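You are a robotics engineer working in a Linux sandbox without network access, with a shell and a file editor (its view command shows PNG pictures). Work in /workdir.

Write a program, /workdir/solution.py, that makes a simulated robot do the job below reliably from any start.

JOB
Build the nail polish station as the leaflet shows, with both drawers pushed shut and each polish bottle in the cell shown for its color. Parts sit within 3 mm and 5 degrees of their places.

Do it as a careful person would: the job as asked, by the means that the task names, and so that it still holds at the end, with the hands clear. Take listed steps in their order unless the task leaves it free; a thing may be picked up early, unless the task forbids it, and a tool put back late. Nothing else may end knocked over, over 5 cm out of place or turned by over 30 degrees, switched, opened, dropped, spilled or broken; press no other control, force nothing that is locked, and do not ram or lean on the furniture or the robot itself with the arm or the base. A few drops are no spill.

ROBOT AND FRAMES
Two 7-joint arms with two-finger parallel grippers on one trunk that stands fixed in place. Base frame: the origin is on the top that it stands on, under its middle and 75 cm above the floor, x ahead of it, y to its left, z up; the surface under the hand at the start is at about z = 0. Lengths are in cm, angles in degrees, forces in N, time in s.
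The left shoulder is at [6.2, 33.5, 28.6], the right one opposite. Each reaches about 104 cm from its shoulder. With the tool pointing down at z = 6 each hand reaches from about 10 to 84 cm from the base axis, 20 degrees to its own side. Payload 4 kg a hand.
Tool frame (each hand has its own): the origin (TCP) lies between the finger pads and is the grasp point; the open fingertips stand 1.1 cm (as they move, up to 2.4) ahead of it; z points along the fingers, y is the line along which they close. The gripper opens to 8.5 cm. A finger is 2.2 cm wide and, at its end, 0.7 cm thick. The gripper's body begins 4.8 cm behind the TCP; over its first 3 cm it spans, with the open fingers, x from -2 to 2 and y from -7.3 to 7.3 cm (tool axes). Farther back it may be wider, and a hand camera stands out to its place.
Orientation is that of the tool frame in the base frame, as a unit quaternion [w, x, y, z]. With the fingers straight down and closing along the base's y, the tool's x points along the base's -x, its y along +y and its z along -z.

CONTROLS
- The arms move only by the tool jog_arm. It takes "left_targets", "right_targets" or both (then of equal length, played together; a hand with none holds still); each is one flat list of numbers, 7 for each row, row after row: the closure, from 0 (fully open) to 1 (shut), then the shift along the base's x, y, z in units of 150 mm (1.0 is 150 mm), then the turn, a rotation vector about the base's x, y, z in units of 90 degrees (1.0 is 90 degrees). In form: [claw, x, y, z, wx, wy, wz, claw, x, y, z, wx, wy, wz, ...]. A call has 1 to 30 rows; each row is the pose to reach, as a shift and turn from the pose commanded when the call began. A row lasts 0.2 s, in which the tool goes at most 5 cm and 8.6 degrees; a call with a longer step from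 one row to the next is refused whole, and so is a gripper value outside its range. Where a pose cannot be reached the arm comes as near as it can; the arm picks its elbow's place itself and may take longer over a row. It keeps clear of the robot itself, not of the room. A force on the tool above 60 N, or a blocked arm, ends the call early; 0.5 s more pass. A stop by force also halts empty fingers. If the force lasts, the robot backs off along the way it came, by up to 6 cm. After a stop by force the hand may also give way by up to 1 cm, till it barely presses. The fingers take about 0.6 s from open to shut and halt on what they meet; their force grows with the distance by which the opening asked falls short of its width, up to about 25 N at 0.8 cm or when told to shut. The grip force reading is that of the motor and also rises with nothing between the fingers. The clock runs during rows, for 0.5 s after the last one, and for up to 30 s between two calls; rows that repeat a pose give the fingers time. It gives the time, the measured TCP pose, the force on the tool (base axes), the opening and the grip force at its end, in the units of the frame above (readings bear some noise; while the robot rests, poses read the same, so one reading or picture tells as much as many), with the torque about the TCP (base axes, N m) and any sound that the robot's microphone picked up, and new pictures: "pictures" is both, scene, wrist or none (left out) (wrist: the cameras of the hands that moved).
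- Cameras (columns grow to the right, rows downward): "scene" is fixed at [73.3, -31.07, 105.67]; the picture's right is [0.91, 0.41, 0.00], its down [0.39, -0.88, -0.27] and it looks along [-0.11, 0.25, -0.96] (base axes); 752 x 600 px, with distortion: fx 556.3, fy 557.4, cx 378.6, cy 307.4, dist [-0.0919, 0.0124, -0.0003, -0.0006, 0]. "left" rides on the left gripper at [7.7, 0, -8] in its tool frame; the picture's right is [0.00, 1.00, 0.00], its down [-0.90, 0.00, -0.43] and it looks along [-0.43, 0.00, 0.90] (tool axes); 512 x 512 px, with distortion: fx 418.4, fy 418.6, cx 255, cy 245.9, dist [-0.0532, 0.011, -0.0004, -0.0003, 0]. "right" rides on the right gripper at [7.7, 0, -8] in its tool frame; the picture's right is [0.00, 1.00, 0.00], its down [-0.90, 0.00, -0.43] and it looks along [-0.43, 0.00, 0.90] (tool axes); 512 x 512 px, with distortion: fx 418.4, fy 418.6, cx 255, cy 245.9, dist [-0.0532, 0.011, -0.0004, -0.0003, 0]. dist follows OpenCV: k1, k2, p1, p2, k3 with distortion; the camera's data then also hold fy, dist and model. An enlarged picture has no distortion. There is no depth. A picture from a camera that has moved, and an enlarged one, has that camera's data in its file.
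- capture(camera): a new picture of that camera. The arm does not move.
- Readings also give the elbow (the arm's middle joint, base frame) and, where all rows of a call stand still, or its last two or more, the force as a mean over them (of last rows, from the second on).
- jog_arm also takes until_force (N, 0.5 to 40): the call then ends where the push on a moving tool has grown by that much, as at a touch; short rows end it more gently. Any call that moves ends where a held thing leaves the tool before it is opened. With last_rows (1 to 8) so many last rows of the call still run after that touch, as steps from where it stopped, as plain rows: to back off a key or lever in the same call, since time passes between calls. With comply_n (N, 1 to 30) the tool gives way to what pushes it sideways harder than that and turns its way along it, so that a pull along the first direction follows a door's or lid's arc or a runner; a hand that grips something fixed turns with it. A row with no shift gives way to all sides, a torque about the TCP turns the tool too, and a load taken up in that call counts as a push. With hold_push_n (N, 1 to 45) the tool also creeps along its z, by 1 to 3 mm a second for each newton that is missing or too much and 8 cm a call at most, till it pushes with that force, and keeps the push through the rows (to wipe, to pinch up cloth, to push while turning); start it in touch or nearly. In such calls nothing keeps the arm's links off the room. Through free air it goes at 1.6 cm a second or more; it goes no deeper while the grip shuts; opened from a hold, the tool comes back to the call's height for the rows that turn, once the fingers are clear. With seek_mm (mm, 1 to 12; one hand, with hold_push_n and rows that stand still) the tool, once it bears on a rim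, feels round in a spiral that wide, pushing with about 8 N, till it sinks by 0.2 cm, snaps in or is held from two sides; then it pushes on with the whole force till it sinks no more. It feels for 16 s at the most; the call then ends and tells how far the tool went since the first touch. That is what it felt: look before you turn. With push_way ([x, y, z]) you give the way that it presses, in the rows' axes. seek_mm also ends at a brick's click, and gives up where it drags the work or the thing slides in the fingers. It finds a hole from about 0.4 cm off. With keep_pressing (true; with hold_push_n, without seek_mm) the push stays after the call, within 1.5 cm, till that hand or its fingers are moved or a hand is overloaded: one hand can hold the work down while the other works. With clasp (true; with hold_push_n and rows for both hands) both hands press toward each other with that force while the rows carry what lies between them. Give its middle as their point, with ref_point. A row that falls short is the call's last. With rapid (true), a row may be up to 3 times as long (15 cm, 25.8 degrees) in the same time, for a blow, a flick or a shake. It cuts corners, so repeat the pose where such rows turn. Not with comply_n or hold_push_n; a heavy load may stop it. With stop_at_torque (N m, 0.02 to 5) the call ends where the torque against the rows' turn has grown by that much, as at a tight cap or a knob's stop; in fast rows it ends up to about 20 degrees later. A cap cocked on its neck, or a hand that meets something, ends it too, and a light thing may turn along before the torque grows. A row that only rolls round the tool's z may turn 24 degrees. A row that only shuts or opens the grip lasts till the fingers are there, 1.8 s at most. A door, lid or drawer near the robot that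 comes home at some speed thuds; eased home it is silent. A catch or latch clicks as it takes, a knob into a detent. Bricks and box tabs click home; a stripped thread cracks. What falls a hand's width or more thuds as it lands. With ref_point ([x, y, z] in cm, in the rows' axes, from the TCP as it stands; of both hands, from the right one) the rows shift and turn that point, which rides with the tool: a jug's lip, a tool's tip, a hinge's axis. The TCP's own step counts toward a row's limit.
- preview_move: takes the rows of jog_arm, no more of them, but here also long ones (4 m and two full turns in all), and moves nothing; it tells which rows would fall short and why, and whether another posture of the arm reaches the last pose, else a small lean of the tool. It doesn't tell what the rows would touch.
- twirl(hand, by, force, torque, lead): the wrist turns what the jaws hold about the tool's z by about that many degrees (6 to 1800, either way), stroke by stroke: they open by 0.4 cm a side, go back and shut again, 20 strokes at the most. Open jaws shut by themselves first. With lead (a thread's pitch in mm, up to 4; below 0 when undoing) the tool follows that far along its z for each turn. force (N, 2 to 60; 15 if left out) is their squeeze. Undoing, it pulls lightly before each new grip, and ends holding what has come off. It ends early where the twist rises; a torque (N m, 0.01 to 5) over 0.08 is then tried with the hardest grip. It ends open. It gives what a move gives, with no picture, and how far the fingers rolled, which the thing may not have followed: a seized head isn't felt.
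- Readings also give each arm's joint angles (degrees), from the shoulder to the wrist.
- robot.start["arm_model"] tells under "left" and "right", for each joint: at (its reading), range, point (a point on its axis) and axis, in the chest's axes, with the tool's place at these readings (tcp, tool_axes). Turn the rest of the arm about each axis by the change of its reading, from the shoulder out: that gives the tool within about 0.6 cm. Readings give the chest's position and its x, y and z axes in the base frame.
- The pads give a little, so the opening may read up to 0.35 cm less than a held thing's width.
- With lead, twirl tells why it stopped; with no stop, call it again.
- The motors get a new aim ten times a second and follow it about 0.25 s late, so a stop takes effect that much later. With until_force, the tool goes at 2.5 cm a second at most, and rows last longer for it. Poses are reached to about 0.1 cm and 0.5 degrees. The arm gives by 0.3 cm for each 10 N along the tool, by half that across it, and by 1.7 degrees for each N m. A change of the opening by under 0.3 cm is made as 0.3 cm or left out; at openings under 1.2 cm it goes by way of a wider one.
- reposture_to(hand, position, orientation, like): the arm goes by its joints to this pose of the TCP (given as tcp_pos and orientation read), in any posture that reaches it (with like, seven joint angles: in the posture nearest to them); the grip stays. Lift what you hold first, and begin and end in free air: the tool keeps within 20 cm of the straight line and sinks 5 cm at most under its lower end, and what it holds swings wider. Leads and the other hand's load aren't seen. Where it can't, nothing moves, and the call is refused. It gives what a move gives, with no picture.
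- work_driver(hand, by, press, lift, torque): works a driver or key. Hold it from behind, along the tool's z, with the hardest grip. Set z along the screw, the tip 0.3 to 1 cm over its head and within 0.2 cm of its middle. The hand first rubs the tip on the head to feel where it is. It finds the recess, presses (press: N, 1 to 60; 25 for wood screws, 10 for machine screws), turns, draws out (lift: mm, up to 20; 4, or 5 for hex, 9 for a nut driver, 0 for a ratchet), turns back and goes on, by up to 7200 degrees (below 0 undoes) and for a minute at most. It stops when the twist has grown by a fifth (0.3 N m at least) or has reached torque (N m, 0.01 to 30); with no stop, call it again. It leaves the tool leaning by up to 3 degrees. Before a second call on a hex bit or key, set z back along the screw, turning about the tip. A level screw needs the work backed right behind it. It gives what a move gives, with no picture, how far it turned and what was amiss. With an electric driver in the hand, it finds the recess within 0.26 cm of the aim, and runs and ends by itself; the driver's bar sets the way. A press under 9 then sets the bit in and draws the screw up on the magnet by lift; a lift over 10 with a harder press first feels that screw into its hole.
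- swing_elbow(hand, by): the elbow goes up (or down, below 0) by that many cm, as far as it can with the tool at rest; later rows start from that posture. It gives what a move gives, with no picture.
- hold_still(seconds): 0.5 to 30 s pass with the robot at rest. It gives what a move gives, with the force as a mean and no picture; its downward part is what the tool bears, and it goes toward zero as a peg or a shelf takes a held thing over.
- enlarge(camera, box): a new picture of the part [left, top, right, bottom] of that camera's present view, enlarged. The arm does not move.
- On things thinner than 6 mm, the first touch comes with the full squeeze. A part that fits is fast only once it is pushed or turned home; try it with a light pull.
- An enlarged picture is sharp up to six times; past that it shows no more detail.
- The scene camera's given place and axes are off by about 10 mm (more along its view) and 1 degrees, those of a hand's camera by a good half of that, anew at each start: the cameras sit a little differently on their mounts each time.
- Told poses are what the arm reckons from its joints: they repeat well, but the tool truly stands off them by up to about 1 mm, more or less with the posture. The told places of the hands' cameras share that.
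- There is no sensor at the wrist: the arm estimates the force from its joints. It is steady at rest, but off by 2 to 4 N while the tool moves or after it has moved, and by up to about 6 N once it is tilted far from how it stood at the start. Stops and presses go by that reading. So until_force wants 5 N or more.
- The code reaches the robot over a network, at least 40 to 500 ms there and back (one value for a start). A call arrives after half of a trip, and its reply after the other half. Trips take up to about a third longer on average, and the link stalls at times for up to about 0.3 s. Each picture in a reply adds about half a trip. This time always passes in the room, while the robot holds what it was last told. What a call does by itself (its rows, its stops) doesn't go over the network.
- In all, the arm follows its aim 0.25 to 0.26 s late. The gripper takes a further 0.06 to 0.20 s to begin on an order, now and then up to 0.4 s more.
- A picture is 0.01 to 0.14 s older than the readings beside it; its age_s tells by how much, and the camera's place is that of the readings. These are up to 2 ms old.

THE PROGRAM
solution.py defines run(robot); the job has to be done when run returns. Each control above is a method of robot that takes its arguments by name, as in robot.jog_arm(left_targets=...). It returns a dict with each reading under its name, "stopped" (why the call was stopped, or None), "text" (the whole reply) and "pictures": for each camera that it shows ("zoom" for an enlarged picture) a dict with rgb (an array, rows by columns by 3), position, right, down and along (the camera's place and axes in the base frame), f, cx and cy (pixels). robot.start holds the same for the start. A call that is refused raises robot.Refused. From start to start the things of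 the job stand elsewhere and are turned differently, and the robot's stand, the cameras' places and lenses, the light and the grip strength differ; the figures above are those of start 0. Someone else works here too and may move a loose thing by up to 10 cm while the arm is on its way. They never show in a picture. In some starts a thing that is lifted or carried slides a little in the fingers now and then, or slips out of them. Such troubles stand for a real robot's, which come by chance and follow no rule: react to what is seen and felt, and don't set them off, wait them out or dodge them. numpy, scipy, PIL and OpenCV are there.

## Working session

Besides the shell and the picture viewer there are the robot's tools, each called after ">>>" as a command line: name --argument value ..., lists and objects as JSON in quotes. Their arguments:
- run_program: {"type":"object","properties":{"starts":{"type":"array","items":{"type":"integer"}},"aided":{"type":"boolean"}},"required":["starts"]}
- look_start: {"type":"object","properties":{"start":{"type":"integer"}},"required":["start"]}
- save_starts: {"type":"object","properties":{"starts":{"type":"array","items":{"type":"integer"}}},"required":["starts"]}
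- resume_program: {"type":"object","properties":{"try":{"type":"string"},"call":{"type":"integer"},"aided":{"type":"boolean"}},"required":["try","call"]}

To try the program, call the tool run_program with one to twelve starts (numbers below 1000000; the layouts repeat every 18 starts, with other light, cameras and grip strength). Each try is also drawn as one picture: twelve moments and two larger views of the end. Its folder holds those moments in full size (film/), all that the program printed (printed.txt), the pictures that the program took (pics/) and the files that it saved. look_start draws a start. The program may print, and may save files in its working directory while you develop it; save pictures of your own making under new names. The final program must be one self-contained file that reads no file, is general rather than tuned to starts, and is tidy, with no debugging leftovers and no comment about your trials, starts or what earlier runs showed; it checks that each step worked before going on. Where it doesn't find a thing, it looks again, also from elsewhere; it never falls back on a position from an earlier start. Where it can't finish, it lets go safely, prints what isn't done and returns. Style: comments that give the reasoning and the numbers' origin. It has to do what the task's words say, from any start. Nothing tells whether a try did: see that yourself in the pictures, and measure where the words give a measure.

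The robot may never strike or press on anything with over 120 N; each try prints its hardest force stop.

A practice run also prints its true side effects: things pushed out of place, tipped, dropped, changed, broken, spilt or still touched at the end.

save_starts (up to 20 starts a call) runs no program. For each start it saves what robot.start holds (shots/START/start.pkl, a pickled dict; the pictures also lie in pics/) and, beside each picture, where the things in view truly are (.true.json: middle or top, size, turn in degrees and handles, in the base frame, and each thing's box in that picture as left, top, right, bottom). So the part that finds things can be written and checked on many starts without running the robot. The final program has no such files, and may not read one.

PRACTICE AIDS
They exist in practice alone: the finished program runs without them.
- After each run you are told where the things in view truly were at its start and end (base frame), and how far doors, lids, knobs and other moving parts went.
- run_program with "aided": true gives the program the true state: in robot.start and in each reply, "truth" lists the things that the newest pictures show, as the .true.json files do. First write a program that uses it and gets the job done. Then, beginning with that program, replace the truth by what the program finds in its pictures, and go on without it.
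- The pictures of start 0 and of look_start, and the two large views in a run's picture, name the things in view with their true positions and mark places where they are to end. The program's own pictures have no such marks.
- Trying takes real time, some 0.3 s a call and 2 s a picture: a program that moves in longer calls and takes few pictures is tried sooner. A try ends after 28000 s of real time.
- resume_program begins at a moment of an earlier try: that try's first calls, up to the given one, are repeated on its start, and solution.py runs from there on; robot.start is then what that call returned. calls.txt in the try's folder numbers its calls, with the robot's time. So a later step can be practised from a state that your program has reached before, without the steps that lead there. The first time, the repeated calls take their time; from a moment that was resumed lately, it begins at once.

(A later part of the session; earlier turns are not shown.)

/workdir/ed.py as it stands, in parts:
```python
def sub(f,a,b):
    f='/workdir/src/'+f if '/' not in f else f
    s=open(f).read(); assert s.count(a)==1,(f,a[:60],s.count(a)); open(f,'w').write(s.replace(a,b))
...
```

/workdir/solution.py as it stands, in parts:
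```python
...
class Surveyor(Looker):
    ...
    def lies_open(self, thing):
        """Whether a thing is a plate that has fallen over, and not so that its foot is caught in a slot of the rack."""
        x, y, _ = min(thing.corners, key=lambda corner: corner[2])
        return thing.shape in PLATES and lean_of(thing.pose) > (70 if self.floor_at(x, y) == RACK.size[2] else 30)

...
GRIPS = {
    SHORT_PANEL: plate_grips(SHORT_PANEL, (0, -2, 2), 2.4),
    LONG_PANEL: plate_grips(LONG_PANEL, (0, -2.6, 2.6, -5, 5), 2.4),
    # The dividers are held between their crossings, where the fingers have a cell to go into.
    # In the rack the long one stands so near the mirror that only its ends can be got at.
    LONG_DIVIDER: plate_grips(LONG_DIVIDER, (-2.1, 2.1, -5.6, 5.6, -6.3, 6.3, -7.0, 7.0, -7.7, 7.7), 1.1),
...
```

```bash
cd /workdir; cat src/k_mend.py src/l_build.py
```

```text
# --------------------------------------------------------------------------
# Sorting things out after a mishap, or when something is in the way.
# --------------------------------------------------------------------------

class Mender(Handler):
    """Gets things back into a state from which the next step can be done."""

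    def recover(self, afresh):
        """Get the hands clear, and find out anew where things are. afresh: also put down what they hold."""
        for hand in self.hands:
            if hand.held:
                hand.set_gap(0)
                if hand.gap < 0.15:     # the thinnest part reads 0.4
                    hand.held.pose = hand.tool @ hand.in_hand
                    hand.held.lose()
                    hand.held = None
            if hand.tool[2, 3] < 20:
                hand.line(raised(hand.tool, 8), 1.0)
        for hand in self.hands:
            if hand.held and (afresh or abs(hand.gap - hand.grip.width) > 0.6):
                self.lay_down(hand)
        for thing in [self.base] + [thing for thing in self.things if thing.lost]:
            self.locate(thing)

    def make_room(self, thing, ways):
        """Find a way round a thing that no single grip takes along the ways."""
        loose, hand = [other for other in self.loose() if other is not thing], self.hand_with(thing)
        plan = not hand and lean_of(thing.pose) < 30 and self.plan(thing, ways, loose)
        if not plan and thing.shape not in (TRAY, DRAWER):
            if self.plan_handover(thing, ways):
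                return self.hand_over(thing, ways)
            plan = not hand and self.plan_handover(thing, ways, loose)
        if plan:        # it would work but for some loose thing
            self.put_aside(self.most_in_way(thing, ways[0], [plan.pick, plan.place])[1])
        elif hand:
            self.lay_down(hand)
            self.locate(thing)
        elif thing.shape not in PLATES or any(self.holds(thing, self.standing(thing))):
            self.put_aside(thing)
        elif not (self.use_another(thing) or self.lies_open(thing) and self.shove(thing) or self.stand_up(thing)):
            thing.lose()
            raise Trouble(f'the fingers cannot get at the {thing.name}')

    def most_in_way(self, thing, poses, bodies):
        """The loose thing that leaves the least room to a thing at these poses and to the arm: that room, and it."""
        swept = np.concatenate([apply(pose, box_points(thing.shape.boxes, 0.8)) for pose in poses])
        rooms = [(min(box_distance(swept, other.pose, other.shape.boxes).min(), *(body.from_things([other]) for body in bodies)), other)
                 for other in self.loose() if other is not thing]
        return min(rooms, key=lambda entry: entry[0], default=(np.inf, None))

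    def put_aside(self, thing):
        """Move a thing to a free spot."""
        if thing.shape is BOTTLE and lean_of(thing.pose) > 45:
            rests = [np.eye(4)] + [lying(-1.6, 0, 0, 0) @ turn('z', roll) for roll in (0, 180)]
        elif thing.shape in PLATES:
            rests = [shift(0, 0, thing.shape.size[1] / 2 + 0.3) @ turn('x', roll) @ shift(*-thing.shape.middle) for roll in (90, -90)]
        else:
            rests = [np.eye(4)]
        self.set_down(thing, [spot @ turn('z', spin) @ rest for spot in self.free_spots(thing)
                              for spin in range(0, 360, 30) for rest in rests])

    def use_another(self, plate):
        """Let a plate of the same kind from the rack take a fallen one's turn, which leaves more room round it."""
        for other in self.rack.riders:
            if other.shape is plate.shape and not plate.holder and any(self.holds(other, self.standing(other))):
                i, j = self.plates.index(plate), self.plates.index(other)
                self.plates[i], self.plates[j] = other, plate
                return True
        return False

    def stand_up(self, plate):
        """Tip a leaning plate back onto its foot, with an open finger under its raised edge. False if that can't be."""
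        length, thickness, _ = plate.shape.size
        face = plate.pose[:3, 1] * np.sign(plate.pose[2, 1])
        frame = shift(*plate.middle[:2]) @ turn('z', np.degrees(np.arctan2(face[1], face[0])))      # x points to the foot
        corners = apply(inverse(frame), plate.corners)
        (x, _, z), foot = corners[np.argsort(corners[:, 0])[:2]].mean(axis=0), corners[:, 0].max() - thickness
        if z < corners[:, 2].min() + 1.2:
            return False
        # The pad leans back like a plough, so the edge rides up it. It rises over what the plate rests on.
        stages = [shift(x - 0.7, 0, z + 7), shift(x - 0.7, 0, z - 0.6), shift(x + 0.1, 0, z - 0.25), shift(x + 1.1, 0, z + 0.5),
                  shift(foot, 0, z + 0.5)]
        ploughs = [(backed(shift(0, y) @ turn('y', -lean) @ shift(FULL_GAP / 2) @ turn('z', flip) @ DOWN, fingertip(FULL_GAP)),
                    abs(y) / 5 + (30 - lean) / 8)
                   for y in (0, 0.6 - length / 2, length / 2 - 0.6) for lean in (30, 20, 10) for flip in (-90, 90)]
        runs = np.array([[frame @ stage @ plough for stage in stages] for plough, _ in ploughs])
        others = [other for other in self.standing(plate) if other.shape not in (SHORT_DIVIDER, LONG_DIVIDER)]
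        found = self.best_run(runs, FULL_GAP, others, np.array([cost for _, cost in ploughs]))
        TRACE('stand', plate, [], found and found[1])  # DEV
        if not found:
            return False
        hand, (above, *poses) = found[0], runs[found[1]]
        hand.set_gap(FULL_GAP)
        self.travel(hand, above)
        seen = plate.pose
        self.refit(hand, plate)     # the hand's own camera tells best where its fingers have to go
        for pose in poses:
            stopped = hand.line(shift(*(plate.pose - seen)[:3] @ np.r_[plate.shape.middle, 1]) @ pose, 0.5, until_force=TOUCH)
            TRACE('plough', plate, [self.picture(hand)], stopped and stopped[:20], hand.reading('wrist_force'))  # DEV
            if stopped:
                break
        hand.nudge(HOVER * UP - frame[:3, 0], 0.8)
        self.locate(plate)
        return True

    def shove(self, plate):
        """Slide a fallen plate out from between its neighbours, to where it can be pinched. False if that can't be."""
        start, others = plate.pose, self.standing(plate, *self.loose())
        outline = apply(start, box_points(plate.shape.boxes, 0.8))

        def rooms(step):
            return np.array([box_distance(outline + step, other.pose, other.shape.boxes).min() for other in others])

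        # The shut fingertips push with their narrow side or with their back.
        pushes = [backed(turn('y', lean) @ shift(-half) @ turn('z', spin + flip) @ DOWN, fingertip(0))
                  for lean in (0, -15, 10) for spin, half in ((0, 1.1), (90, 0.65)) for flip in (0, 180)]
        for distance, quarter in itertools.product((3, 4, 5, 7, 10), range(4)):
            frame = shift(*plate.middle[:2], self.floor_at(*plate.middle[:2])) @ turn('z', yaw_of(start) + 90 * quarter)
            rear, step = apply(inverse(frame), outline)[:, 0].min(), distance * frame[:3, 0]
            # It may rub along what it leans on, but must not run into anything.
            if any(np.any(rooms(share * step) < np.minimum(rooms(0) - 0.3, 0.2)) for share in (0.25, 0.5, 0.75, 1)):
                continue
            plate.pose = shift(*step) @ start
            hold = self.within_table(plate.middle) > 1.5 and next(self.holds(plate, others), None)
            plate.pose = start
            stages = [shift(rear - 0.6, 0, 8), shift(rear - 0.6, 0, 0.7), shift(rear + distance, 0, 0.7)]
            runs = np.array([[frame @ stage @ push for stage in stages] for push in pushes])
            if found := hold and self.best_run(runs, 0.0, others):
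                break
        else:
            return False
        hand, (above, behind, end) = found[0], runs[found[1]]
        room, other = self.most_in_way(plate, between(start, shift(*step) @ start, 2), [found[2], hold[-1]])
        TRACE('shove', plate, [], hand.name, distance, quarter, found[1], room)  # DEV
        if room < 0.3:
            self.put_aside(other)
            return self.shove(plate)
        hand.set_gap(0)
        self.travel(hand, above)
        hand.line(behind, 1.0, until_force=TOUCH)
        # The plate may be only 4 mm thick, so the fingertips feel for the ground and go just over it.
        hand.nudge((0, 0, -1.1), 0.1, until_force=TOUCH)
        hand.nudge((0, 0, 0.15))
        hand.nudge(end[:3, 3] - behind[:3, 3], 0.5, until_force=TOUCH)
        hand.nudge(HOVER * UP - frame[:3, 0], 1.5)
        plate.pose = shift(*step) @ start
        self.locate(plate)
        return True


# --------------------------------------------------------------------------
# The leaflet's steps.
# --------------------------------------------------------------------------

SLOT_FLOOR = 0.8
# The middle panel goes in first: the base can be dragged by it.
PANEL_SEATS = {side: shift(*SHORT_SLOTS[k], SLOT_FLOOR) @ turn('z', 90)
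               for side, k in (('middle', 1), ('left', 0), ('right', 2))}
TRAY_SEAT = shift(0, 0.6, 5.8)
DRAWER_SEATS = [shift(x, 0.26, BASE_TOP) for x in (-4.4, 4.4)]
CELLS = {colour: shift(x, y, WELL_FLOOR)
         for y, row in ((1.1, ('teal', 'blue', 'purple', 'pink')), (-3.1, ('red', 'orange', 'yellow', 'green')))
         for colour, x in zip(row, (-6.35, -2.1, 2.1, 6.35))}
MIRROR_SEAT = shift(0, MIRROR_SLOT_Y, 1.5)


def drawn_out(seat, by):
    """A drawer drawn out, its front raised so that its back edge rides on the base and clears the tray."""
    return seat @ shift(0, 5 - by, 0) @ turn('x', -1.5) @ shift(0, -5, 0)


def is_shut(drawer):
    return any(drawer.seat is seat for seat in DRAWER_SEATS)


def drawer_way(seat):
    """From over the tray's height down to the opening, and in till the hand nears the tray."""
    return np.array([[raised(drawn_out(seat, 11.3), 9.5), drawn_out(seat, 11.3), drawn_out(seat, 5.7)]])


class Builder(Mender):
    """Does the leaflet's steps in their order."""

    def __init__(self, robot):
        super().__init__(robot)
        self.dragged = self.cleared = self.inspected = False

    def steps(self):
        """For each step: what it is, whether it is done, and the function that does it."""
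        def put(what, part, anchor, seat, depth, clear):
            return what, part.holder is anchor, functools.partial(self.insert, part, anchor, seat, depth, clear)

        yield 'finding the parts', self.surveyed, self.survey
        if not self.surveyed:
            return
        base, tray, plates = self.base, self.tray, self.plates
        in_base, in_well = BASE_TOP - SLOT_FLOOR, TRAY_TOP - WELL_FLOOR
        # The last figure lifts each part over all that is in the station by then.
        for (side, seat), panel in zip(PANEL_SEATS.items(), plates):
            yield put(f'the {side} panel', panel, base, seat, in_base, 6.5)
            if side == 'middle':
                yield 'room for the drawers', self.dragged, functools.partial(self.drag_base, panel)
                yield 'room round the base', self.cleared, self.clear_round_base
        yield put('the long panel', plates[3], base, shift(0, LONG_SLOT_Y, SLOT_FLOOR), in_base, 6.5)
        yield put('the tray', tray, base, TRAY_SEAT, 0.4, 4.5)
        for count, which in enumerate(('first', 'second')):
            yield f'the {which} drawer', sum(map(is_shut, self.drawers)) > count, self.next_drawer
        yield put('the long divider', plates[4], tray, shift(0, GROOVE_Y, WELL_FLOOR), in_well, 6.5)
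        for side, divider, x in zip(('left', 'middle', 'right'), plates[5:], GROOVES_X):
            yield put(f'the {side} divider', divider, tray, shift(x, GROOVE_Y, WELL_FLOOR) @ turn('z', 90), in_well, 6.5)
        for colour, cell in CELLS.items():
            yield put(f'the {colour} bottle', self.bottles[colour], tray, cell, in_well, 8.5)
        yield put('the mirror', plates[8], tray, MIRROR_SEAT, TRAY_TOP - MIRROR_SEAT[2, 3], 8.0)
        yield 'the last look', self.inspected, self.inspect

    def undone(self):
        return [(what, step) for what, done, step in self.steps() if not done]

    def build(self):
        """Always do the first step that isn't done, till all are or one has failed too often."""
        mishap, mishaps, streak = None, collections.Counter(), 0
        while self.undone():
            what, _ = self.undone()[0]
            if mishaps[what] == (10 if self.surveyed else 3):
                return
            try:
                if isinstance(mishap, NoGrip):
                    self.make_room(mishap.thing, mishap.ways)
                elif mishap and self.surveyed:
                    self.recover(afresh=streak % 3 == 0)
                _, step = self.undone()[0]      # putting things right may have changed what it takes
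                step()
                mishap, streak, self.failed = None, 0, []
                checkpoint(self, what)  # DEV
            except Trouble as trouble:
                print(f'{what}: {trouble}')
                TRACE('trouble', None, [self.picture()], str(trouble), things=self.things[-1:])  # DEV
                checkpoint(self, 'trouble')  # DEV
                mishap, streak = trouble, streak + 1 if any(hand.held for hand in self.hands) else 0
                mishaps[what] += 1

    def inspect(self):
        """Look at the finished station from the front. What is not in its place after all is done again."""
        self.locate(self.base)
        parts = [thing for thing in self.things if self.in_station(thing)]
        points = apply(self.base.pose, box_points(STATION.boxes, 4))
        views = [self.close_up(None, points)]
        for hand in sorted(self.hands, key=lambda hand: hand.side * self.base.pose[1, 1]):
            if self.go_and_see(hand, self.viewpoints(hand, points, (35, 50), (34, 40), [self.body(self.other(hand))],
                                                     lambda eye: unit(self.base.middle - eye) @ self.base.pose[:3, 1], parts)):
                views.insert(0, self.picture(hand))
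                break
        self.fit_anchor(views, self.base)
        TRACE('inspect', self.base, views, *['%s %.2f/%d' % (part.name.split()[-1][:3], *support(views[0], part, self.things, 0.1)) for part in parts])  # DEV
        for drawer in self.drawers if len(views) > 1 else ():       # from above, the tray may hide the knobs
            # White on white, its front tells little; but a drawer that has come out takes its knob along.
            outs = np.arange(0, 8, 0.25)
            shares = np.array([brass(views[0], drawer.pose @ shift(0, -out)) for out in outs])
            TRACE('drawer', drawer, [], shares[:10])  # DEV
            if shares[0] < shares.max() - 0.2:
                drawer.seat = drawer.seat @ shift(0, -outs[shares.argmax()] - 0.5)
                raise Trouble('a drawer has come out again')
        for bottle in self.bottles.values():
            shares = [share for share in (self.colour_share(view, bottle) for view in views) if not np.isnan(share)]
            if max(shares, default=1) < 0.3:
                bottle.lose()
                raise Trouble(f'the {bottle.name} is not in its cell')
        self.inspected = True

    def finish(self):
        """Leave nothing in the fingers, and the hands clear."""
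        for hand in self.hands:
            try:
                if hand.held:
                    self.lay_down(hand)
                self.park(hand)
            except Trouble as trouble:
                print(trouble)

    def clear_round_base(self):
        """Move away the bottles that the finished station would shield from the hands."""
        fixed = [thing for thing in self.things if thing.shape in (RACK, MAT, LEAFLET, BASKET, MIRROR)]
        for bottle in self.bottles.values():
            if (box_distance(bottle.middle, self.base.pose, BASE.boxes) < 12
                    and not any(self.holds(bottle, fixed + [Thing('station', STATION, self.base.pose)]))):
                self.put_aside(bottle)
        self.cleared = True

    def drag_base(self, panel):
        """If something stands where the drawers have to go in, drag the base by a panel to where nothing does."""
        def meets(pose, boxes, thing, margin):
            points = apply(thing.pose, box_points(thing.shape.boxes, 2))
            return box_distance(points, pose, boxes).min() < margin

        start, near = self.base.pose, [thing for thing in self.standing(self.base, panel)
                                       if np.linalg.norm(thing.middle - self.base.middle) < thing.radius + 35]
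        stay = [thing for thing in near if thing not in self.plates[:4] and thing.shape not in (TRAY, DRAWER)]
        options = []
        for move in moves(x=(12, 2), y=(12, 2), rz=(30, 10)):
            distance, angle = apart(np.eye(4), move)
            # The pads are too narrow to turn the base on the spot, but it turns readily while it slides.
            if angle <= 3 * distance:
                options.append((distance + angle / 5, start @ move))
        least, way = np.inf, None
        for effort, pose in sorted(options, key=lambda option: option[0]):
            if effort >= least:
                break
            # Moving a bottle away counts as much as a short drag.
            cost = effort + sum(3 if thing.shape is BOTTLE else np.inf for thing in stay if meets(pose, LANES, thing, 0.2))
            if cost < least and effort < 1:
                least = cost
            elif cost < least and self.within_table(pose[:3, 3]) > 8:
                poses = between(start, pose, 2)
                if (not any(meets(step, BASE.boxes, thing, 1.0) for step in poses[1:] for thing in near)
                        and self.plan_drag(panel, poses @ panel.seat)):
                    least, way = cost, poses @ panel.seat
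        TRACE('drag', panel, [], least)  # DEV
        if way is None:
            self.dragged = True
            return
        seat = panel.seat
        plan = self.grasp(panel, None, way, self.plan_drag)
        self.watch(plan, panel, way)
        stopped = plan.hand.line(way[-1] @ plan.grip.tool, 0.6, until_force=25)     # it slides at 10 to 20 N
        TRACE('dragged', panel, [], to_vector(inverse(way[0]) @ way[-1]), plan.hand.reading('wrist_force'), stopped)  # DEV
        self.let_go(plan.hand, plan.grip.opening)
        self.base.pose = levelled(panel.pose @ inverse(seat), 0)
        self.verify(plan.hand, panel, self.base, seat)
        if stopped:
            raise Trouble('the base met something as it was dragged')
        self.dragged = True

    def plan_drag(self, panel, way):
        """The best Plan to take a panel where it stands, and lead it along the way. None if there is none."""
        # Held right down at the base, the panel isn't levered out of its slot.
        grips = plate_grips(panel.shape, (0, -1.5, 1.5), 3.7)
        if apart(panel.pose, way[0])[0] > 1:
            raise Trouble('the base has moved')
        tools = np.array([[backed(way[0] @ grip.tool, HOVER), *(way @ grip.tool), backed(way[-1] @ grip.tool, RETREAT)]
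                          for grip in grips])
        found = self.best_run(tools, grips[0].opening, self.standing(panel), np.array([grip.cost for grip in grips]))
        return found and Plan(found[0], grips[found[1]], panel.pose, 0, found[2], found[2], 0.0)

    def next_drawer(self):
        """Put in whichever drawer is easiest, into whichever opening is free, and push it shut."""
        seated = [drawer for drawer in self.drawers if drawer.holder]
        if all(map(is_shut, seated)):
            seats = [seat for seat in DRAWER_SEATS if all(drawer.seat[0, 3] * seat[0, 3] < 0 for drawer in seated)]
            drawers = [drawer for drawer in self.drawers if self.hand_with(drawer)] or \
                      [drawer for drawer in self.drawers if not drawer.holder]

            def cost(pair):
                plan = self.plan(pair[0], self.base.pose @ drawer_way(pair[1]))
                return plan.cost if plan else np.inf
            self.slide_in(*min(itertools.product(drawers, seats), key=cost))
        self.push_shut(next(drawer for drawer in self.drawers if drawer.holder and not is_shut(drawer)))

    def slide_in(self, drawer, seat):
        """Set a drawer into its opening, far enough for it to rest there."""
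        plan, way = self.bring(drawer, self.base, drawer_way(seat))
        hand, (_, before, within) = plan.hand, way
        self.carry(hand, raised(self.base.pose @ before, 0.5))
        for attempt, aside in enumerate((0, 0, 0.15, -0.15, 0.3, -0.3)):      # the opening leaves 0.1 a side
            self.measure(hand, self.base, [self.third_view(plan, self.base, way)] if attempt == 1 else [])
            # Aimed a hair low, its back edge is sure to lie on the base.
            aim, out = shift(aside, 0, -0.08), None
            self.carry(hand, self.base.pose @ aim @ before)
            try:
                out = self.feel_in(hand, seat, aim @ drawn_out(seat, 8.3))      # 1.3 cm in between the panels
                if out > -8.9:
                    out = self.feel_in(hand, seat, aim @ within)
            finally:
                if out is None or out < -7:     # it must not stay half under the tray
                    self.carry(hand, raised(self.base.pose @ before, 0.3), 0.5)
            if out >= -7:
                self.let_go(hand, hand.grip.opening)
                return drawer.sit_in(self.base, seat @ shift(0, out))
        raise Trouble('the drawer does not go in')

    def feel_in(self, hand, seat, goal):
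        """Slide the held drawer toward a pose in the base, till it meets something. Returns its y from the seat."""
        way = inverse(self.base.pose) @ hand.tool @ hand.in_hand
        stopped = hand.nudge(self.base.pose[:3, 1] * (goal[1, 3] - way[1, 3]), 0.3, until_force=TOUCH)
        self.measure(hand, self.base)
        TRACE('enter', hand.held, [], to_vector(inverse(self.base.pose @ goal) @ hand.held.pose), hand.reading('wrist_force'), stopped)  # DEV
        return (inverse(self.base.pose @ seat) @ hand.held.pose)[1, 3]

    def push_shut(self, drawer):
        """Push on a drawer's knob with the edge of the shut fingers."""
        seat = min(DRAWER_SEATS, key=lambda seat: apart(seat, drawer.seat)[0])
        out = (inverse(seat) @ drawer.seat)[1, 3]

        def tool(y, z, lean, flip):
            """The fingers' edge at the knob of a drawer that is y from shut."""
            edge = seat @ shift(0, y - 6.5, z + 1.5) @ turn('z', -90) @ turn('y', lean) @ shift(1.1)
            return backed(edge @ turn('z', flip) @ DOWN, fingertip(0))

        # The hand is wider than the fingers, so it leans out to keep off the tray. Where the drawer
        # opens away from the robot, reach may be short: then it begins leaning in, and rights itself.
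        leans = [(first, last, flip) for first, last in ((10, 10), (20, 20), (30, 30), (-5, 10), (-15, 10))
                 for flip in (0, 180)]
        runs = np.array([[tool(out - 1.2, 7, first, flip), tool(out - 1.2, 0, first, flip),
                          tool(out / 2 - 0.4, 0, (first + last) / 2, flip), tool(0.35, 0, last, flip)]
                         for first, last, flip in leans])
        found = self.best_run(self.base.pose @ runs, 0.0, self.standing(drawer),
                              np.array([(last - first) / 10 for first, last, _ in leans]))
        if not found:
            raise Trouble('no hand can get at the knob of the drawer')
        hand, index, _ = found
        (above, behind, _, shut), (_, *push) = runs[index], leans[index]
        hand.set_gap(0)
        self.travel(hand, self.base.pose @ above)
        self.move(hand, self.base.pose @ behind, 1.5)
        # Aimed well past shut, the push ends by touch. Much more force than that would shove the station.
        stopped = hand.line(self.base.pose @ shift(0, 0.5) @ shut, 0.5, until_force=TOUCH)
        reached = hand.tool @ inverse(tool(0, 0, *push)) @ seat     # the drawer is at least this far in
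        TRACE('pushed', drawer, [], to_vector(inverse(self.base.pose @ shut) @ hand.tool), hand.reading('wrist_force'), stopped)  # DEV
        self.move(hand, shift(*self.base.pose[:3, :3] @ (0, -1.5, 3)) @ hand.tool, 1.5)
        hand.set_gap(FULL_GAP)
        drawer.seat = seat.copy()
        views = self.both_views(hand, [self.base])
        self.fit_anchor(views, self.base)
        # Measured against the station as it stands now, since a drawer that jams takes the station along.
        out = (inverse(self.base.pose @ seat) @ reached)[1, 3]
        TRACE('shut', drawer, views, out, brass(views[0], self.base.pose @ seat), things=[self.base])  # DEV
        if out < -0.45 or not stopped and max(brass(view, self.base.pose @ seat) for view in views) < 0.2:
            drawer.seat = seat @ shift(0, min(out, 0) - 1)
            raise Trouble('the drawer is not shut yet')
        drawer.seat = seat


def run(robot):
    builder = Builder(robot)
    JOB.append(builder)  # DEV
    try:
        builder.build()
    finally:
        builder.finish()
    if undone := builder.undone():
        print('Not done:', ', '.join(what for what, _ in undone))
```

```bash
cd /workdir; grep -n "def lies_open" -A8 src/*.py; cat ed.py; cat devtail.py; cat full.py; cat drop.py; cat drop1.py
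```

```text
src/h_survey.py:67:    def lies_open(self, thing):
src/h_survey.py-68-        """Whether a thing is a plate that has fallen over, and not so that its foot is caught in a slot of the rack."""
src/h_survey.py-69-        x, y, _ = min(thing.corners, key=lambda corner: corner[2])
src/h_survey.py-70-        return thing.shape in PLATES and lean_of(thing.pose) > (70 if self.floor_at(x, y) == RACK.size[2] else 30)
src/h_survey.py-71-
src/h_survey.py-72-    def clear_view(self):
src/h_survey.py-73-        for hand in self.hands:
src/h_survey.py-74-            self.park(hand)
src/h_survey.py-75-
def sub(f,a,b):
    f='/workdir/src/'+f if '/' not in f else f
    s=open(f).read(); assert s.count(a)==1,(f,a[:60],s.count(a)); open(f,'w').write(s.replace(a,b))
def between_marks(f,a,b,new):
    f='/workdir/src/'+f if '/' not in f else f
    s=open(f).read(); assert s.count(a)==1,(f,a,s.count(a)); i=s.index(a); j=s.index(b,i) if b else len(s); open(f,'w').write(s[:i]+new+s[j:])
# ---- development only ----
import pickle, time, os
np.set_printoptions(precision=2,suppress=True,linewidth=250,formatter={'float':lambda x:('%.2f'%x).rstrip('0').rstrip('.')})
CALLS=[0]; LOG=[]
_call=Link.call
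def _counted(self,name,**k):
    r=_call(self,name,**k); CALLS[0]+=1
    if r.get('stopped') and 'as much as was asked' not in r['stopped']:
        import traceback; TRACE('STOP',None,[],'/'.join(f.name for f in traceback.extract_stack()[-6:-1]),r['stopped'][:200])
    return r
Link.call=_counted
def _ls(self): return {k:(v if k!='readings' else {a:b for a,b in v.items() if a!='pictures'}) for k,v in self.__dict__.items() if k!='robot'}
Link.__getstate__=_ls
import io
class _P(pickle.Pickler):
    def reducer_override(self,o):
        if type(o).__name__ in globals() and globals()[type(o).__name__] is type(o) and type(o).__module__==Shape.__module__ and not isinstance(o,BaseException):
            st=o.__getstate__() if type(o) is Link else dict(o.__dict__)
            if type(o) is View: st.pop('smooth',None)
            if isinstance(o,Shape):
                for n,v in globals().items():
                    if v is o: return (eval,(n,))
            return (eval,('object.__new__(%s)'%type(o).__name__,),st)
        return NotImplemented
def dump(o,name):
    with open(name,'wb') as f: _P(f).dump(o)
class _U(pickle.Unpickler):
    def find_class(self,m,n):
        if n=='eval': return lambda s: eval(s,globals())
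        return super().find_class(m,n)
def undump(name):
    with open(name,'rb') as f: o=_U(f).load()
    if isinstance(o,tuple) and hasattr(o[0],'things'):
        if hasattr(o[0],'full_rack'):
            for t in o[0].things: t.seat=t.__dict__.pop('pose'); t.holder=None; t.riders=[]
            for t in getattr(o[0],'plates',[]): t.sit_in(o[0].rack)
            del o[0].full_rack
        o[0].trunk=o[0].things[:3]
        if not hasattr(o[0],'at_rest'): o[0].failed=[]; o[0].at_rest={h.name:Body(h,h.chain.solve(o[0].rest(h))[0]) for h in o[0].hands}
        for t in o[0].things: t.__dict__.setdefault('last',NOWHERE)
        for t in getattr(o[0],'drawers',[]):
            for s in DRAWER_SEATS:
                if t.holder and np.array_equal(t.seat,s): t.seat=s
        for h in o[0].hands:
            if not hasattr(h,'aimed'): h.aimed=h.told
            if not hasattr(h,'bent'): h.posture,h.bent=np.zeros(7),h.mount
        for v in getattr(o[0],'lenses',{}).values(): wake(v)
    return o
def wake(v):
    if not hasattr(v,'smooth'): v.smooth=cv2.GaussianBlur(v.rgb.astype(np.float32),(0,0),0.7)
    return v
def checkpoint(job,label=''):
    dump((job,CALLS[0]),'ck_%d.pkl'%CALLS[0]); TRACE('CK',None,[],label)
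def resume(robot,path):
    job,CALLS[0]=undump(path); job.link.robot=robot; job.link.readings.update(robot.start); return job
def overlay(view,things,others=(),scale=1):
    wake(view)
    im=cv2.resize(view.rgb,None,fx=scale,fy=scale,interpolation=cv2.INTER_CUBIC) if scale!=1 else view.rgb.copy()
    for t in things:
        own,px,n,pol=seen_edges(view,t,others)
        if len(own)<1: continue
        off,c=find_edges(view,px,n,pol,3)
        for p,o,cc in zip(px,off,c):
            col=(0,255,0) if abs(o)<1.5 and cc>MIN_CONTRAST else (255,0,0)
            cv2.circle(im,tuple(np.round(((p+.5)*scale-.5)*16).astype(int).tolist()),12,col,-1,cv2.LINE_AA,4)
    return im
def strip(ims,name,n=4):
    h=max(i.shape[0] for i in ims); w=max(i.shape[1] for i in ims); n=min(n,len(ims))
    o=np.zeros(((len(ims)+n-1)//n*h,n*w,3),np.uint8)
    for k,i in enumerate(ims): o[k//n*h:k//n*h+i.shape[0],k%n*w:k%n*w+i.shape[1]]=i
    cv2.imwrite(name,o[...,::-1])
def true_pose(t):
    return shift(t['centre'][0],t['centre'][1],t['foot_top_z'][0])@turn('z',t['yaw'])
NT=[0]; QUIET=set()
def TRACE(tag,thing,views,*vals,things=None):
    NT[0]+=1; os.makedirs('tr',exist_ok=True)
    with open('trace.txt','a') as f: print(NT[0],'c%d'%CALLS[0],'t%d'%(JOB[0].link.readings['time_s'] if JOB else 0),tag,thing.name if thing else '',*[np.round(v,2) if not isinstance(v,(str,type(None),bool,np.bool_)) else v for v in vals],file=f)
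    if views and JOB: strip([overlay(v,things or [thing],JOB[0].things) for v in views],'tr/%03d_%s.jpg'%(NT[0],tag),3)
JOB=[]
FULL_RACK=None
def against_truth(job,tr):
    names={'station base':[job.base],'bamboo tray':[job.tray],'small drawer':job.drawers,'polish bottle':list(job.bottles.values()),'long panel':job.plates[3:4]}
    out=[]
    for t in tr:
        if t['name'] in names:
            m=min(names[t['name']],key=lambda x:np.linalg.norm(x.middle-t['centre']))
            d=m.middle-t['centre']; e='%s %.1f'%(m.name[:3],np.linalg.norm(d))
            if t['name']!='polish bottle': e+='/%.0f'%((yaw_of(m.pose)-t['yaw']+180)%360-180)
            if abs(lean_of(m.pose)-t['tilt'])>2.5: e+=' tilt %.0f/%.0f'%(lean_of(m.pose),t['tilt'])
            out.append(e)
    return ', '.join(out)
FUMBLES=set()
def FUMBLE(job,hand):
    t=hand.held
    if t.name in FUMBLES and not getattr(t,'fumbled',0):
        t.fumbled=1; hand.set_gap(hand.grip.width+0.6); raise Trouble('(dropped)')
_run=run
def go_on(job):
    t0=time.time(); job.build(); job.finish(); u=job.undone(); print('FAILED '+u[0][0] if u else 'DONE','real',round(time.time()-t0),'cpu',round(time.process_time()))
def run(robot):
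    job=Builder(robot); JOB.append(job); go_on(job)
def run(robot):
    job=Builder(robot); JOB.append(job)
    FUMBLES.update({'short panel','long panel','long divider','short divider','drawer','tray'})
    go_on(job)
def run(robot):
    job=Builder(robot); JOB.append(job)
    FUMBLES.update({'short panel','long panel'})
    _u=Builder.undone; Builder.undone=lambda s: [u for u in _u(s) if 'panel' in u[0] or 'room' in u[0] or 'finding' in u[0]]
    go_on(job)
```

```bash
cd /workdir; cat src/d_arm.py src/e_room.py
```

```text
# --------------------------------------------------------------------------
# The arms: reach, outline and motion.
# --------------------------------------------------------------------------

FULL_GAP = 8.52
DOWN = turn('y', 180)       # fingers straight down, closing along y
CAMERA = shift(7.68, 0, -8.02) @ turn('z', 90) @ turn('x', -25.46)     # in the tool frame


def fingertip(gap):
    """How far the fingertips stand ahead of the TCP: the fingers swing on an arc."""
    return float(np.interp(gap, (0, 1.7, 4.3, 6.5, FULL_GAP), (2.42, 2.4, 2.2, 1.8, 1.1)))


@functools.lru_cache
def finger_boxes(gap):
    """Pads, fingers and their links as a staircase of boxes, measured in side views."""
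    half, tip = gap / 2, fingertip(gap)
    knee, top = half + 3.5, 6.5 + 0.11 * gap
    steps = [(1.1, half, half + 0.65, tip - 3.75, tip), (1.1, half, half + 1.35, tip - 3.9, tip - 0.7),
             (1.5, half, half + 2.4, tip - 4.4, tip - 3.75), (1.6, half, knee, tip - 5.5, tip - 4.3),
             (2.0, half / 2, (2 * knee + top) / 3, tip - 7, tip - 5.5),
             (2.0, 0, (knee + 2 * top) / 3, tip - 8.5, min(tip - 7, -4.8)), (2.0, 0, top, -10, tip - 8.5)]
    return Shape([[(-x, x), sorted((side * y0, side * y1)), (z0, z1)]
                  for x, y0, y1, z0, z1 in steps for side in (-1, 1)]).boxes


# The gripper's body, the box opposite the camera, the camera, and the arm's own camera housing.
HAND_BOXES = Shape([[(-3.8, 3.8), (-4, 4), (-22, -10)], [(-5.8, -3), (-1.8, 1.8), (-12.3, -8.1)],
                    [(3.5, 9.9), (-1.8, 1.8), (-12.5, -8.3)], [(3, 8.2), (-5.2, 5.2), (-18, -13.5)]]).boxes


def open_pads():
    """The edges of the open pads that a hand's own camera sees: their pale sides, and their rubber faces."""
    shape = Shape([], spacing=0.08)
    for side in (-1, 1):
        for x, y, outward, polarity in ((1.1, 4.39, -1, 1), (1.1, 4.91, 1, 1), (-1.1, FULL_GAP / 2, -1, -1)):
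            shape.edge((x, side * y, -2.3), (x, side * y, -0.3), (0, side * outward, 0), polarity)
        shape.edge((1.1, side * 4.39, -2.65), (1.1, side * 4.91, -2.65), (0, 0, -1), 1)
    shape.spacing = 0.02    # the rounded tips are short, but nothing else shows the camera's twist so well
    for side in (-1, 1):
        shape.edge((0.93, side * 4.33, 0.94), (0.93, side * 4.91, 0.94), (0, 0, 1))
    return shape


OPEN_PADS = open_pads()
LINK_RADIUS = 5.0       # the arm's links are 9.2 cm thick


def box_points(boxes, spacing):
    """Points on the boxes' faces."""
    clouds = []
    for low, high in boxes:
        lines = [np.linspace(a, b, int(np.ceil((b - a) / spacing)) + 1) for a, b in zip(low, high)]
        grid = np.stack(np.meshgrid(*lines), axis=-1).reshape(-1, 3)
        clouds.append(grid[np.any((grid == low) | (grid == high), axis=1)])
    return np.concatenate(clouds)


def box_distance(points, pose, boxes):
    """Distance of each point from the nearest of the boxes; below 0 inside one."""
    local = apply(inverse(pose), points)[..., None, :]
    out = np.maximum(boxes[:, 0] - local, local - boxes[:, 1])
    return (np.linalg.norm(np.maximum(out, 0), axis=-1) + np.minimum(out.max(axis=-1), 0)).min(axis=-1)


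class Trouble(Exception):
    """A step didn't go as planned. The message says how."""


class Chain:
    """Forward and inverse kinematics of one arm, for many poses at once."""

    def __init__(self, model, chest):
        self.rest = np.array(model['at'])
        self.limits = np.array(model['range'])
        self.points = apply(chest, model['point'])
        self.axes = np.array(model['axis']) @ chest[:3, :3].T
        self.tool = chest @ make_pose(model['tcp'], np.array(model['tool_axes']).T)
        self.shoulder = self.points[1]
        self.wrist_back = np.linalg.norm(self.points[5] - self.tool[:3, 3])

    def forward(self, joints):
        """Tool poses, and the joints' places and axes, for rows of joint angles."""
        joints = np.atleast_2d(joints)
        frame = np.tile(np.eye(4), (len(joints), 1, 1))
        points, axes = np.zeros((2, len(joints), 7, 3))
        for i, (point, axis) in enumerate(zip(self.points, self.axes)):
            points[:, i] = frame[:, :3, :3] @ point + frame[:, :3, 3]
            axes[:, i] = frame[:, :3, :3] @ axis
            link = np.tile(np.eye(4), (len(joints), 1, 1))
            link[:, :3, :3] = Rotation.from_rotvec(np.outer(joints[:, i] - self.rest[i], axis),
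                                                   degrees=True).as_matrix()
            link[:, :3, 3] = point - link[:, :3, :3] @ point
            frame = frame @ link
        return frame @ self.tool, points, axes

    def solve(self, targets, near=None):
        """Elbow-up joint angles for the tool poses, and the degrees each has to spare (< 0: none)."""
        targets = np.array(targets).reshape(-1, 4, 4)
        if near is None:
            reach = targets[:, :3, 3] - self.wrist_back * targets[:, :3, 2] - self.shoulder
            joints = np.tile([0.0, 35, 0, 85, 0, 60, 0], (len(targets), 1))
            joints[:, 0] = np.degrees(np.arctan2(reach[:, 1], reach[:, 0])) * self.axes[0, 2]
            tool, _, axes = self.forward(joints)    # roll the last joint as near as it gets
            joints[:, 6] = np.degrees(np.arctan2(
                np.sum(np.cross(tool[:, :3, 1], targets[:, :3, 1]) * axes[:, 6], axis=1),
                np.sum(tool[:, :3, 1] * targets[:, :3, 1], axis=1)))
        else:
            joints = np.array(np.broadcast_to(near, (len(targets), 7)), float)
        lever = 30.0    # cm of shift that count as much as a radian of turn
        for _ in range(24):
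            tool, points, axes = self.forward(joints)
            spin = Rotation.from_matrix(targets[:, :3, :3] @ tool[:, :3, :3].transpose(0, 2, 1))
            miss = np.c_[(targets[:, :3, 3] - tool[:, :3, 3]) / lever, spin.as_rotvec()]
            jacobian = np.concatenate([np.cross(axes, tool[:, None, :3, 3] - points) / lever, axes], axis=2)
            solver = jacobian @ np.linalg.inv(jacobian.transpose(0, 2, 1) @ jacobian + 1e-3 * np.eye(6))
            # The spare freedom untwists the upper arm and the forearm, which keeps the elbow up.
            wish = -np.radians(joints) * [0, 0, 0.3, 0, 0.1, 0, 0]
            left = miss - np.einsum('nji,nj->ni', jacobian, wish)
            change = np.degrees(wish + np.einsum('nji,ni->nj', solver, left))
            joints += change / np.maximum(1, np.abs(change).max(axis=1, keepdims=True) / 25)
        if near is None:
            joints = (joints + 180) % 360 - 180
        spare = np.minimum(joints - self.limits[:, 0], self.limits[:, 1] - joints)
        spare[:, 3] = np.minimum(spare[:, 3], joints[:, 3] - 12)    # a stretched elbow follows badly
        return joints, np.where(np.linalg.norm(miss, axis=1) < 0.01, spare.min(axis=1), -1.0)

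    def spheres(self, joints):
        """Centres of spheres along the links, from the foot to the wrist, for rows of joint angles."""
        _, points, _ = self.forward(joints)
        corners = points[:, [0, 1, 3, 5, 6]]
        corners[:, 0, 2] = LINK_RADIUS
        corners[:, 4] = (2 * corners[:, 4] + corners[:, 3]) / 3
        share = np.linspace(0, 1, 7)[1:, None]
        return np.concatenate([corners[:, :1]] + [a[:, None] + share * (b - a)[:, None] for a, b in
                              zip(corners.transpose(1, 0, 2), corners.transpose(1, 0, 2)[1:])], axis=1)


class Hand:
    """One arm with its gripper and camera."""

    def __init__(self, link, name):
        self.link, self.name = link, name
        start = link.readings
        chest = make_pose(start['chest position'], np.array(start['chest axes']).T)
        self.chain = Chain(start['arm_model'][name], chest)
        self.side = 1 if name == 'left' else -1
        self.mount = Estimate(np.eye(4), (0.6, 0.6, 0.6, 0.6, 0.6, 0.6))
        self.posture, self.bent = np.zeros(7), self.mount
        self.cast = np.ones(3)
        self.closure = 0.0
        self.offset = np.zeros(6)
        self.aimed = self.told  # the pose last commanded
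        self.held = None        # the thing in the fingers
        self.grip = None        # how it was taken
        self.slip = None        # how it has slid between the pads since
        self.in_hand = None     # its pose in the tool frame

    def reading(self, name):
        return np.array(self.link.readings[f'{self.name}_{name}'])

    @property
    def joints(self):
        return self.reading('joint angles')

    @property
    def gap(self):
        return float(self.reading('finger_gap'))

    @property
    def told(self):
        w, x, y, z = self.reading('orientation')
        return make_pose(self.reading('tcp_pos'), Rotation.from_quat([x, y, z, w]).as_matrix())

    @property
    def tool(self):
        """The tool's pose in the frame that the camera measures things in."""
        return stepped(self.told, self.offset)

    def picture(self, box=None):
        # Each posture bends the arm a little differently, so each has its own copy of the mount.
        if np.abs(self.joints - self.posture).max() > 0.3:
            self.posture, self.bent = self.joints, self.mount
        self.bent = Estimate(self.bent.pose, [0.15] * 3 + [0.2] * 3)
        view = self.link.picture(self.name, self.bent, self.cast, box)
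        # The told camera and the told tool disagree by a millimetre or two, slowly varying with
        # the posture. Steering by the camera's account cancels that against what it sees.
        self.offset = step_between(self.told, view.told @ inverse(CAMERA))
        return view

    def rows(self, steps, **options):
        """Play rows of (shift, turn) from the present aim. Returns why it stopped, or None."""
        flat = [float(value) for six in steps for value in (self.closure, *six[:3] / 15, *six[3:] / 90)]
        stopped = self.link.call('jog_arm', **{f'{self.name}_targets': flat}, **options)['stopped']
        return self.note_aim(stepped(self.aimed, steps[-1]), stopped)

    def note_aim(self, aim, stopped):
        # The tool scatters by 0.3 mm about its aim, so the aim is the steadier one to step from.
        distance, angle = apart(aim, self.told)
        self.aimed = self.told if stopped or distance > 0.7 or angle > 3 else aim
        return stopped

    def nudge(self, six, pace=3.0, **options):
        """Go straight by a shift and a turn, pace cm (or 2.5 times as many degrees) a row."""
        six = np.r_[six, np.zeros(6 - len(six))]
        count = int(max(1, np.ceil(np.linalg.norm(six[:3]) / pace),
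                        np.ceil(np.linalg.norm(six[3:]) / min(2.5 * pace, 8))))
        for first in range(0, count, 30):
            stopped = self.rows([six * (k + 1) / count for k in range(min(30, count - first))], **options)
            if stopped:
                return stopped
        return None

    def line(self, target, pace=3.0, **options):
        return self.nudge(step_between(stepped(self.aimed, self.offset), target), pace, **options)

    def glide(self, poses, **options):
        """Go through up to 30 poses, a row each."""
        return self.rows([step_between(stepped(self.aimed, self.offset), pose) for pose in poses], **options)

    def swing(self, target, joints):
        """Go by the joints to a pose, in the posture given."""
        aim = stepped(target, -self.offset)
        x, y, z, w = Rotation.from_matrix(aim[:3, :3]).as_quat()
        try:
            reply = self.link.call('reposture_to', hand=self.name, position=aim[:3, 3].tolist(),
                                   orientation=[float(w), float(x), float(y), float(z)],
                                   like=[float(angle) for angle in joints])
            return self.note_aim(aim, reply['stopped'])
        except Trouble:
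            # The arc has been checked for room, so it can be gone in straight pieces, feeling the way.
            TRACE('refused', None, [], self.joints, joints)  # DEV
            arc = np.linspace(self.joints, joints, int(np.abs(joints - self.joints).max() / 15) + 2)
            for pose in [*self.chain.forward(arc)[0][1:-1], target]:
                if stopped := self.line(pose, until_force=20):
                    return stopped
            return None

    def set_gap(self, gap):
        self.closure = float(np.clip(1 - gap / FULL_GAP, 0, 1))
        self.rows([np.zeros(6)] * 2)


class Link:
    """The robot's calls, with the newest of all readings."""

    def __init__(self, robot):
        self.robot = robot
        self.readings = dict(robot.start)

    def call(self, name, **arguments):
        try:
            reply = getattr(self.robot, name)(**arguments)
        except self.robot.Refused as refusal:
            raise Trouble(f'the robot refused {name}: {refusal}') from refusal
        self.readings.update(reply)
        return reply

    def picture(self, camera, mount, cast, box=None):
        if box is None:
            return View(self.call('capture', camera=camera)['pictures'][camera], mount, cast)
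        reply = self.call('enlarge', camera=camera, box=[int(round(value)) for value in box])
        return View(reply['pictures']['zoom'], mount, cast)


# --------------------------------------------------------------------------
# Keeping clear: of the things on the table, and of the other arm.
# --------------------------------------------------------------------------

class NoGrip(Trouble):
    """A thing can't be moved along any of these ways, as things stand."""

    def __init__(self, thing, ways):
        super().__init__(f'no grip on the {thing.name} suits both where it is and where it goes')
        self.thing, self.ways = thing, ways


@functools.lru_cache
def hand_points(gap, spacing):
    """Points on the hand, and the extra room that each wants: the body more than the fingers."""
    points = np.r_[box_points(finger_boxes(gap), spacing), box_points(HAND_BOXES, 2.5 * spacing)]
    return points, np.interp(points[:, 2], (-9, -3), (0.6, 0.0))


class Body:
    """An arm with its hand and load, in one posture or in a row of them, as points with radii."""

    def __init__(self, hand, joints, tools=None, gap=None, load=None):
        joints = np.atleast_2d(joints)
        self.tools = hand.chain.forward(joints)[0] if tools is None else np.reshape(tools, (-1, 4, 4))
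        self.links = hand.chain.spheres(joints)
        self.gap = round(hand.gap if gap is None else gap, 1)
        self.load = load    # (shape, its pose in the tool frame)

    def points(self, spacing, first_link=0):
        own, radii = hand_points(self.gap, spacing)
        if self.load:
            carried = apply(self.load[1], box_points(self.load[0].boxes, 1.5 * spacing))
            own, radii = np.r_[own, carried], np.r_[radii, np.zeros(len(carried))]
        placed = own @ self.tools[:, :3, :3].transpose(0, 2, 1) + self.tools[:, None, :3, 3]
        links = self.links[:, first_link:]
        radii = np.r_[radii, np.full(links.shape[1], LINK_RADIUS + 1)]
        return np.concatenate([placed, links], axis=1).reshape(-1, 3), np.tile(radii, len(links))

    def from_things(self, things, spacing=0.6):
        """The least room to the table and to the things, in cm; anything over 4 counts as 4."""
        points, radii = self.points(spacing, first_link=10)     # from near the elbow: the shoulder stays put
        least = min(4.0, (points[:, 2] - radii).min())
        for thing in things:
            near = np.linalg.norm(points - thing.middle, axis=1) < thing.radius + radii + least
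            if near.any():
                least = min(least, (box_distance(points[near], thing.pose, thing.shape.boxes) - radii[near]).min())
        return least

    def from_body(self, other):
        (mine, my_radii), (theirs, their_radii) = self.points(4.0), other.points(4.0)
        return (cdist(mine, theirs) - my_radii[:, None] - their_radii).min()


ARMS_APART = 3.0    # cm between the two arms' models; the robot stops an arm that comes too near
SPARE = 4.0         # degrees to keep from a joint's limit


class Room:
    """The things on the table and the two hands, which it moves about without touching anything."""

    def __init__(self, robot):
        self.link = Link(robot)
        self.hands = [Hand(self.link, name) for name in ('left', 'right')]
        post = Shape([[around(0, 11), around(0, 11), (0, 32)]])
        self.trunk = [Thing('mast', Shape([[around(0, 13), around(0, 13), (0, 110)]]), np.eye(4))]
        self.trunk += [Thing('arm foot', post, shift(*hand.chain.shoulder[:2])) for hand in self.hands]
        self.things = list(self.trunk)

    def other(self, hand):
        return self.hands[hand is self.hands[0]]

    def body(self, hand, joints=None, tools=None):
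        """The arm as it is now, or with its present opening and load in other postures."""
        load = hand.held and (hand.held.shape, hand.in_hand)
        return Body(hand, hand.joints if joints is None else joints, tools, load=load)

    def hand_with(self, thing):
        return next((hand for hand in self.hands if hand.held is thing), None)

    def standing(self, *but):
        """The things that no hand holds."""
        return [thing for thing in self.things if thing not in but and not self.hand_with(thing)]

    def route(self, hand, target):
        """A clear way to target: straight up, over by the joints, straight down. None if there is none."""
        here, things, other = hand.tool, self.standing(), self.body(self.other(hand))
        (last,), (spare,) = hand.chain.solve(target)
        if spare < 0:
            return None
        # A hand that is already closer to something than the margins allow must still get away.
        now = self.body(hand)
        margin, berth = min(0.3, now.from_things(things, 1.2) - 0.2), min(1.5, now.from_body(other) - 1)

        def leg(low, joints, height):
            """The top of the climb from a pose, drawn in toward the shoulder as reach demands."""
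            if height <= low[2, 3]:
                return low, joints
            inward = unit(hand.chain.shoulder[:2] - low[:2, 3])
            for drawn in (0, 6, 12, -8):
                poses = between(low, shift(*drawn * inward, height - low[2, 3]) @ low, 2.5)
                path, spares = hand.chain.solve(poses, joints)
                body = self.body(hand, path[1:], poses[1:])
                if spares[1:].min() > 0 and body.from_things(things, 1.2) > margin and body.from_body(other) > berth:
                    return poses[-1], path[-1]
            return None, None

        def clear(first, second):
            """Whether a swing has room. The robot keeps clear of its trunk by itself, so that needs less."""
            path = np.linspace(first, second, int(np.abs(second - first).max() / 3) + 2)
            body = self.body(hand, path)
            if body.from_body(other) < berth:
                return False
            return (body.from_things([thing for thing in things if thing not in self.trunk], 1.5) > 2.0
                    and body.from_things(self.trunk, 4) > -0.5)

        climbs = []
        for height in (0, 14, 20, 26, 33, 40, 48):
            (out, first), (over, second) = leg(here, hand.joints, height), leg(target, last, height)
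            if out is not None and over is not None:
                climbs.append((out, over, first, second))
                if clear(first, second):
                    return out, over, [first, second]
        # Failing that, by way of an upright hand high up, out in front of the shoulder.
        vias, spares = hand.chain.solve([shift(*hand.chain.shoulder[:2]) @ turn('z', heading) @ shift(reach, 0, 38)
                                         @ turn('z', 180) @ DOWN for heading in (0, -40, 40) for reach in (45, 30)])
        for (out, over, first, second), via in itertools.product(climbs, vias[spares > SPARE]):
            via = np.r_[via[:6], (first[6] + second[6]) / 2]
            if clear(first, via) and clear(via, second):
                return out, over, [first, via, second]
        return None

    def travel(self, hand, target):
        """Take the hand to a pose in free air. The other arm makes way if it has to."""
        way = self.route(hand, target)
        other = self.other(hand)
        if way is None and not other.held and not self.parked(other):
            self.park(other)
            way = self.route(hand, target)
        if way is None:
            raise Trouble(f'there is no clear way for the {hand.name} hand')
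        out, over, corners = way
        stopped = None
        if apart(hand.tool, out)[0] > 0.5:
            stopped = hand.line(out)
        # In pieces of 60 degrees at the shoulder, the arc stays within what one call allows.
        postures = np.concatenate([np.linspace(first, second, int(abs(second[0] - first[0]) / 60) + 2)[1:]
                                   for first, second in zip(corners, corners[1:])])
        for pose, joints in zip([*hand.chain.forward(postures)[0][:-1], over], postures):
            stopped = stopped or hand.swing(pose, joints)
        if not stopped and apart(over, target)[0] > 0.1:
            stopped = hand.line(target)
        if stopped:
            raise Trouble(f'the {hand.name} arm was stopped: {stopped}')

    @staticmethod
    def rest(hand):
        """Beside its own shoulder, where the arm hides nothing of the table from the scene camera."""
        return shift(26, 46 * hand.side, 38) @ turn('z', 180) @ DOWN

    def parked(self, hand):
        return apart(hand.tool, self.rest(hand))[0] < 3

    def park(self, hand):
        if not self.parked(hand):
            self.travel(hand, self.rest(hand))
```

```bash
cd /workdir; python -c "
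from ed import *
sub('j_handle.py','        if grip not in GRIPS[thing.shape]:\n','        if self.lies_open(thing) and grip not in GRIPS[thing.shape]:\n')
"; ./mk.sh full.py; python -c "import ast;ast.parse(open('solution.py').read())"; rm -rf src_035; cp -r src src_035; du -sh runs; df -h /workdir | tail -1
```

```text
13G	runs
/dev/vda        252G   14G   68G  17% /
```

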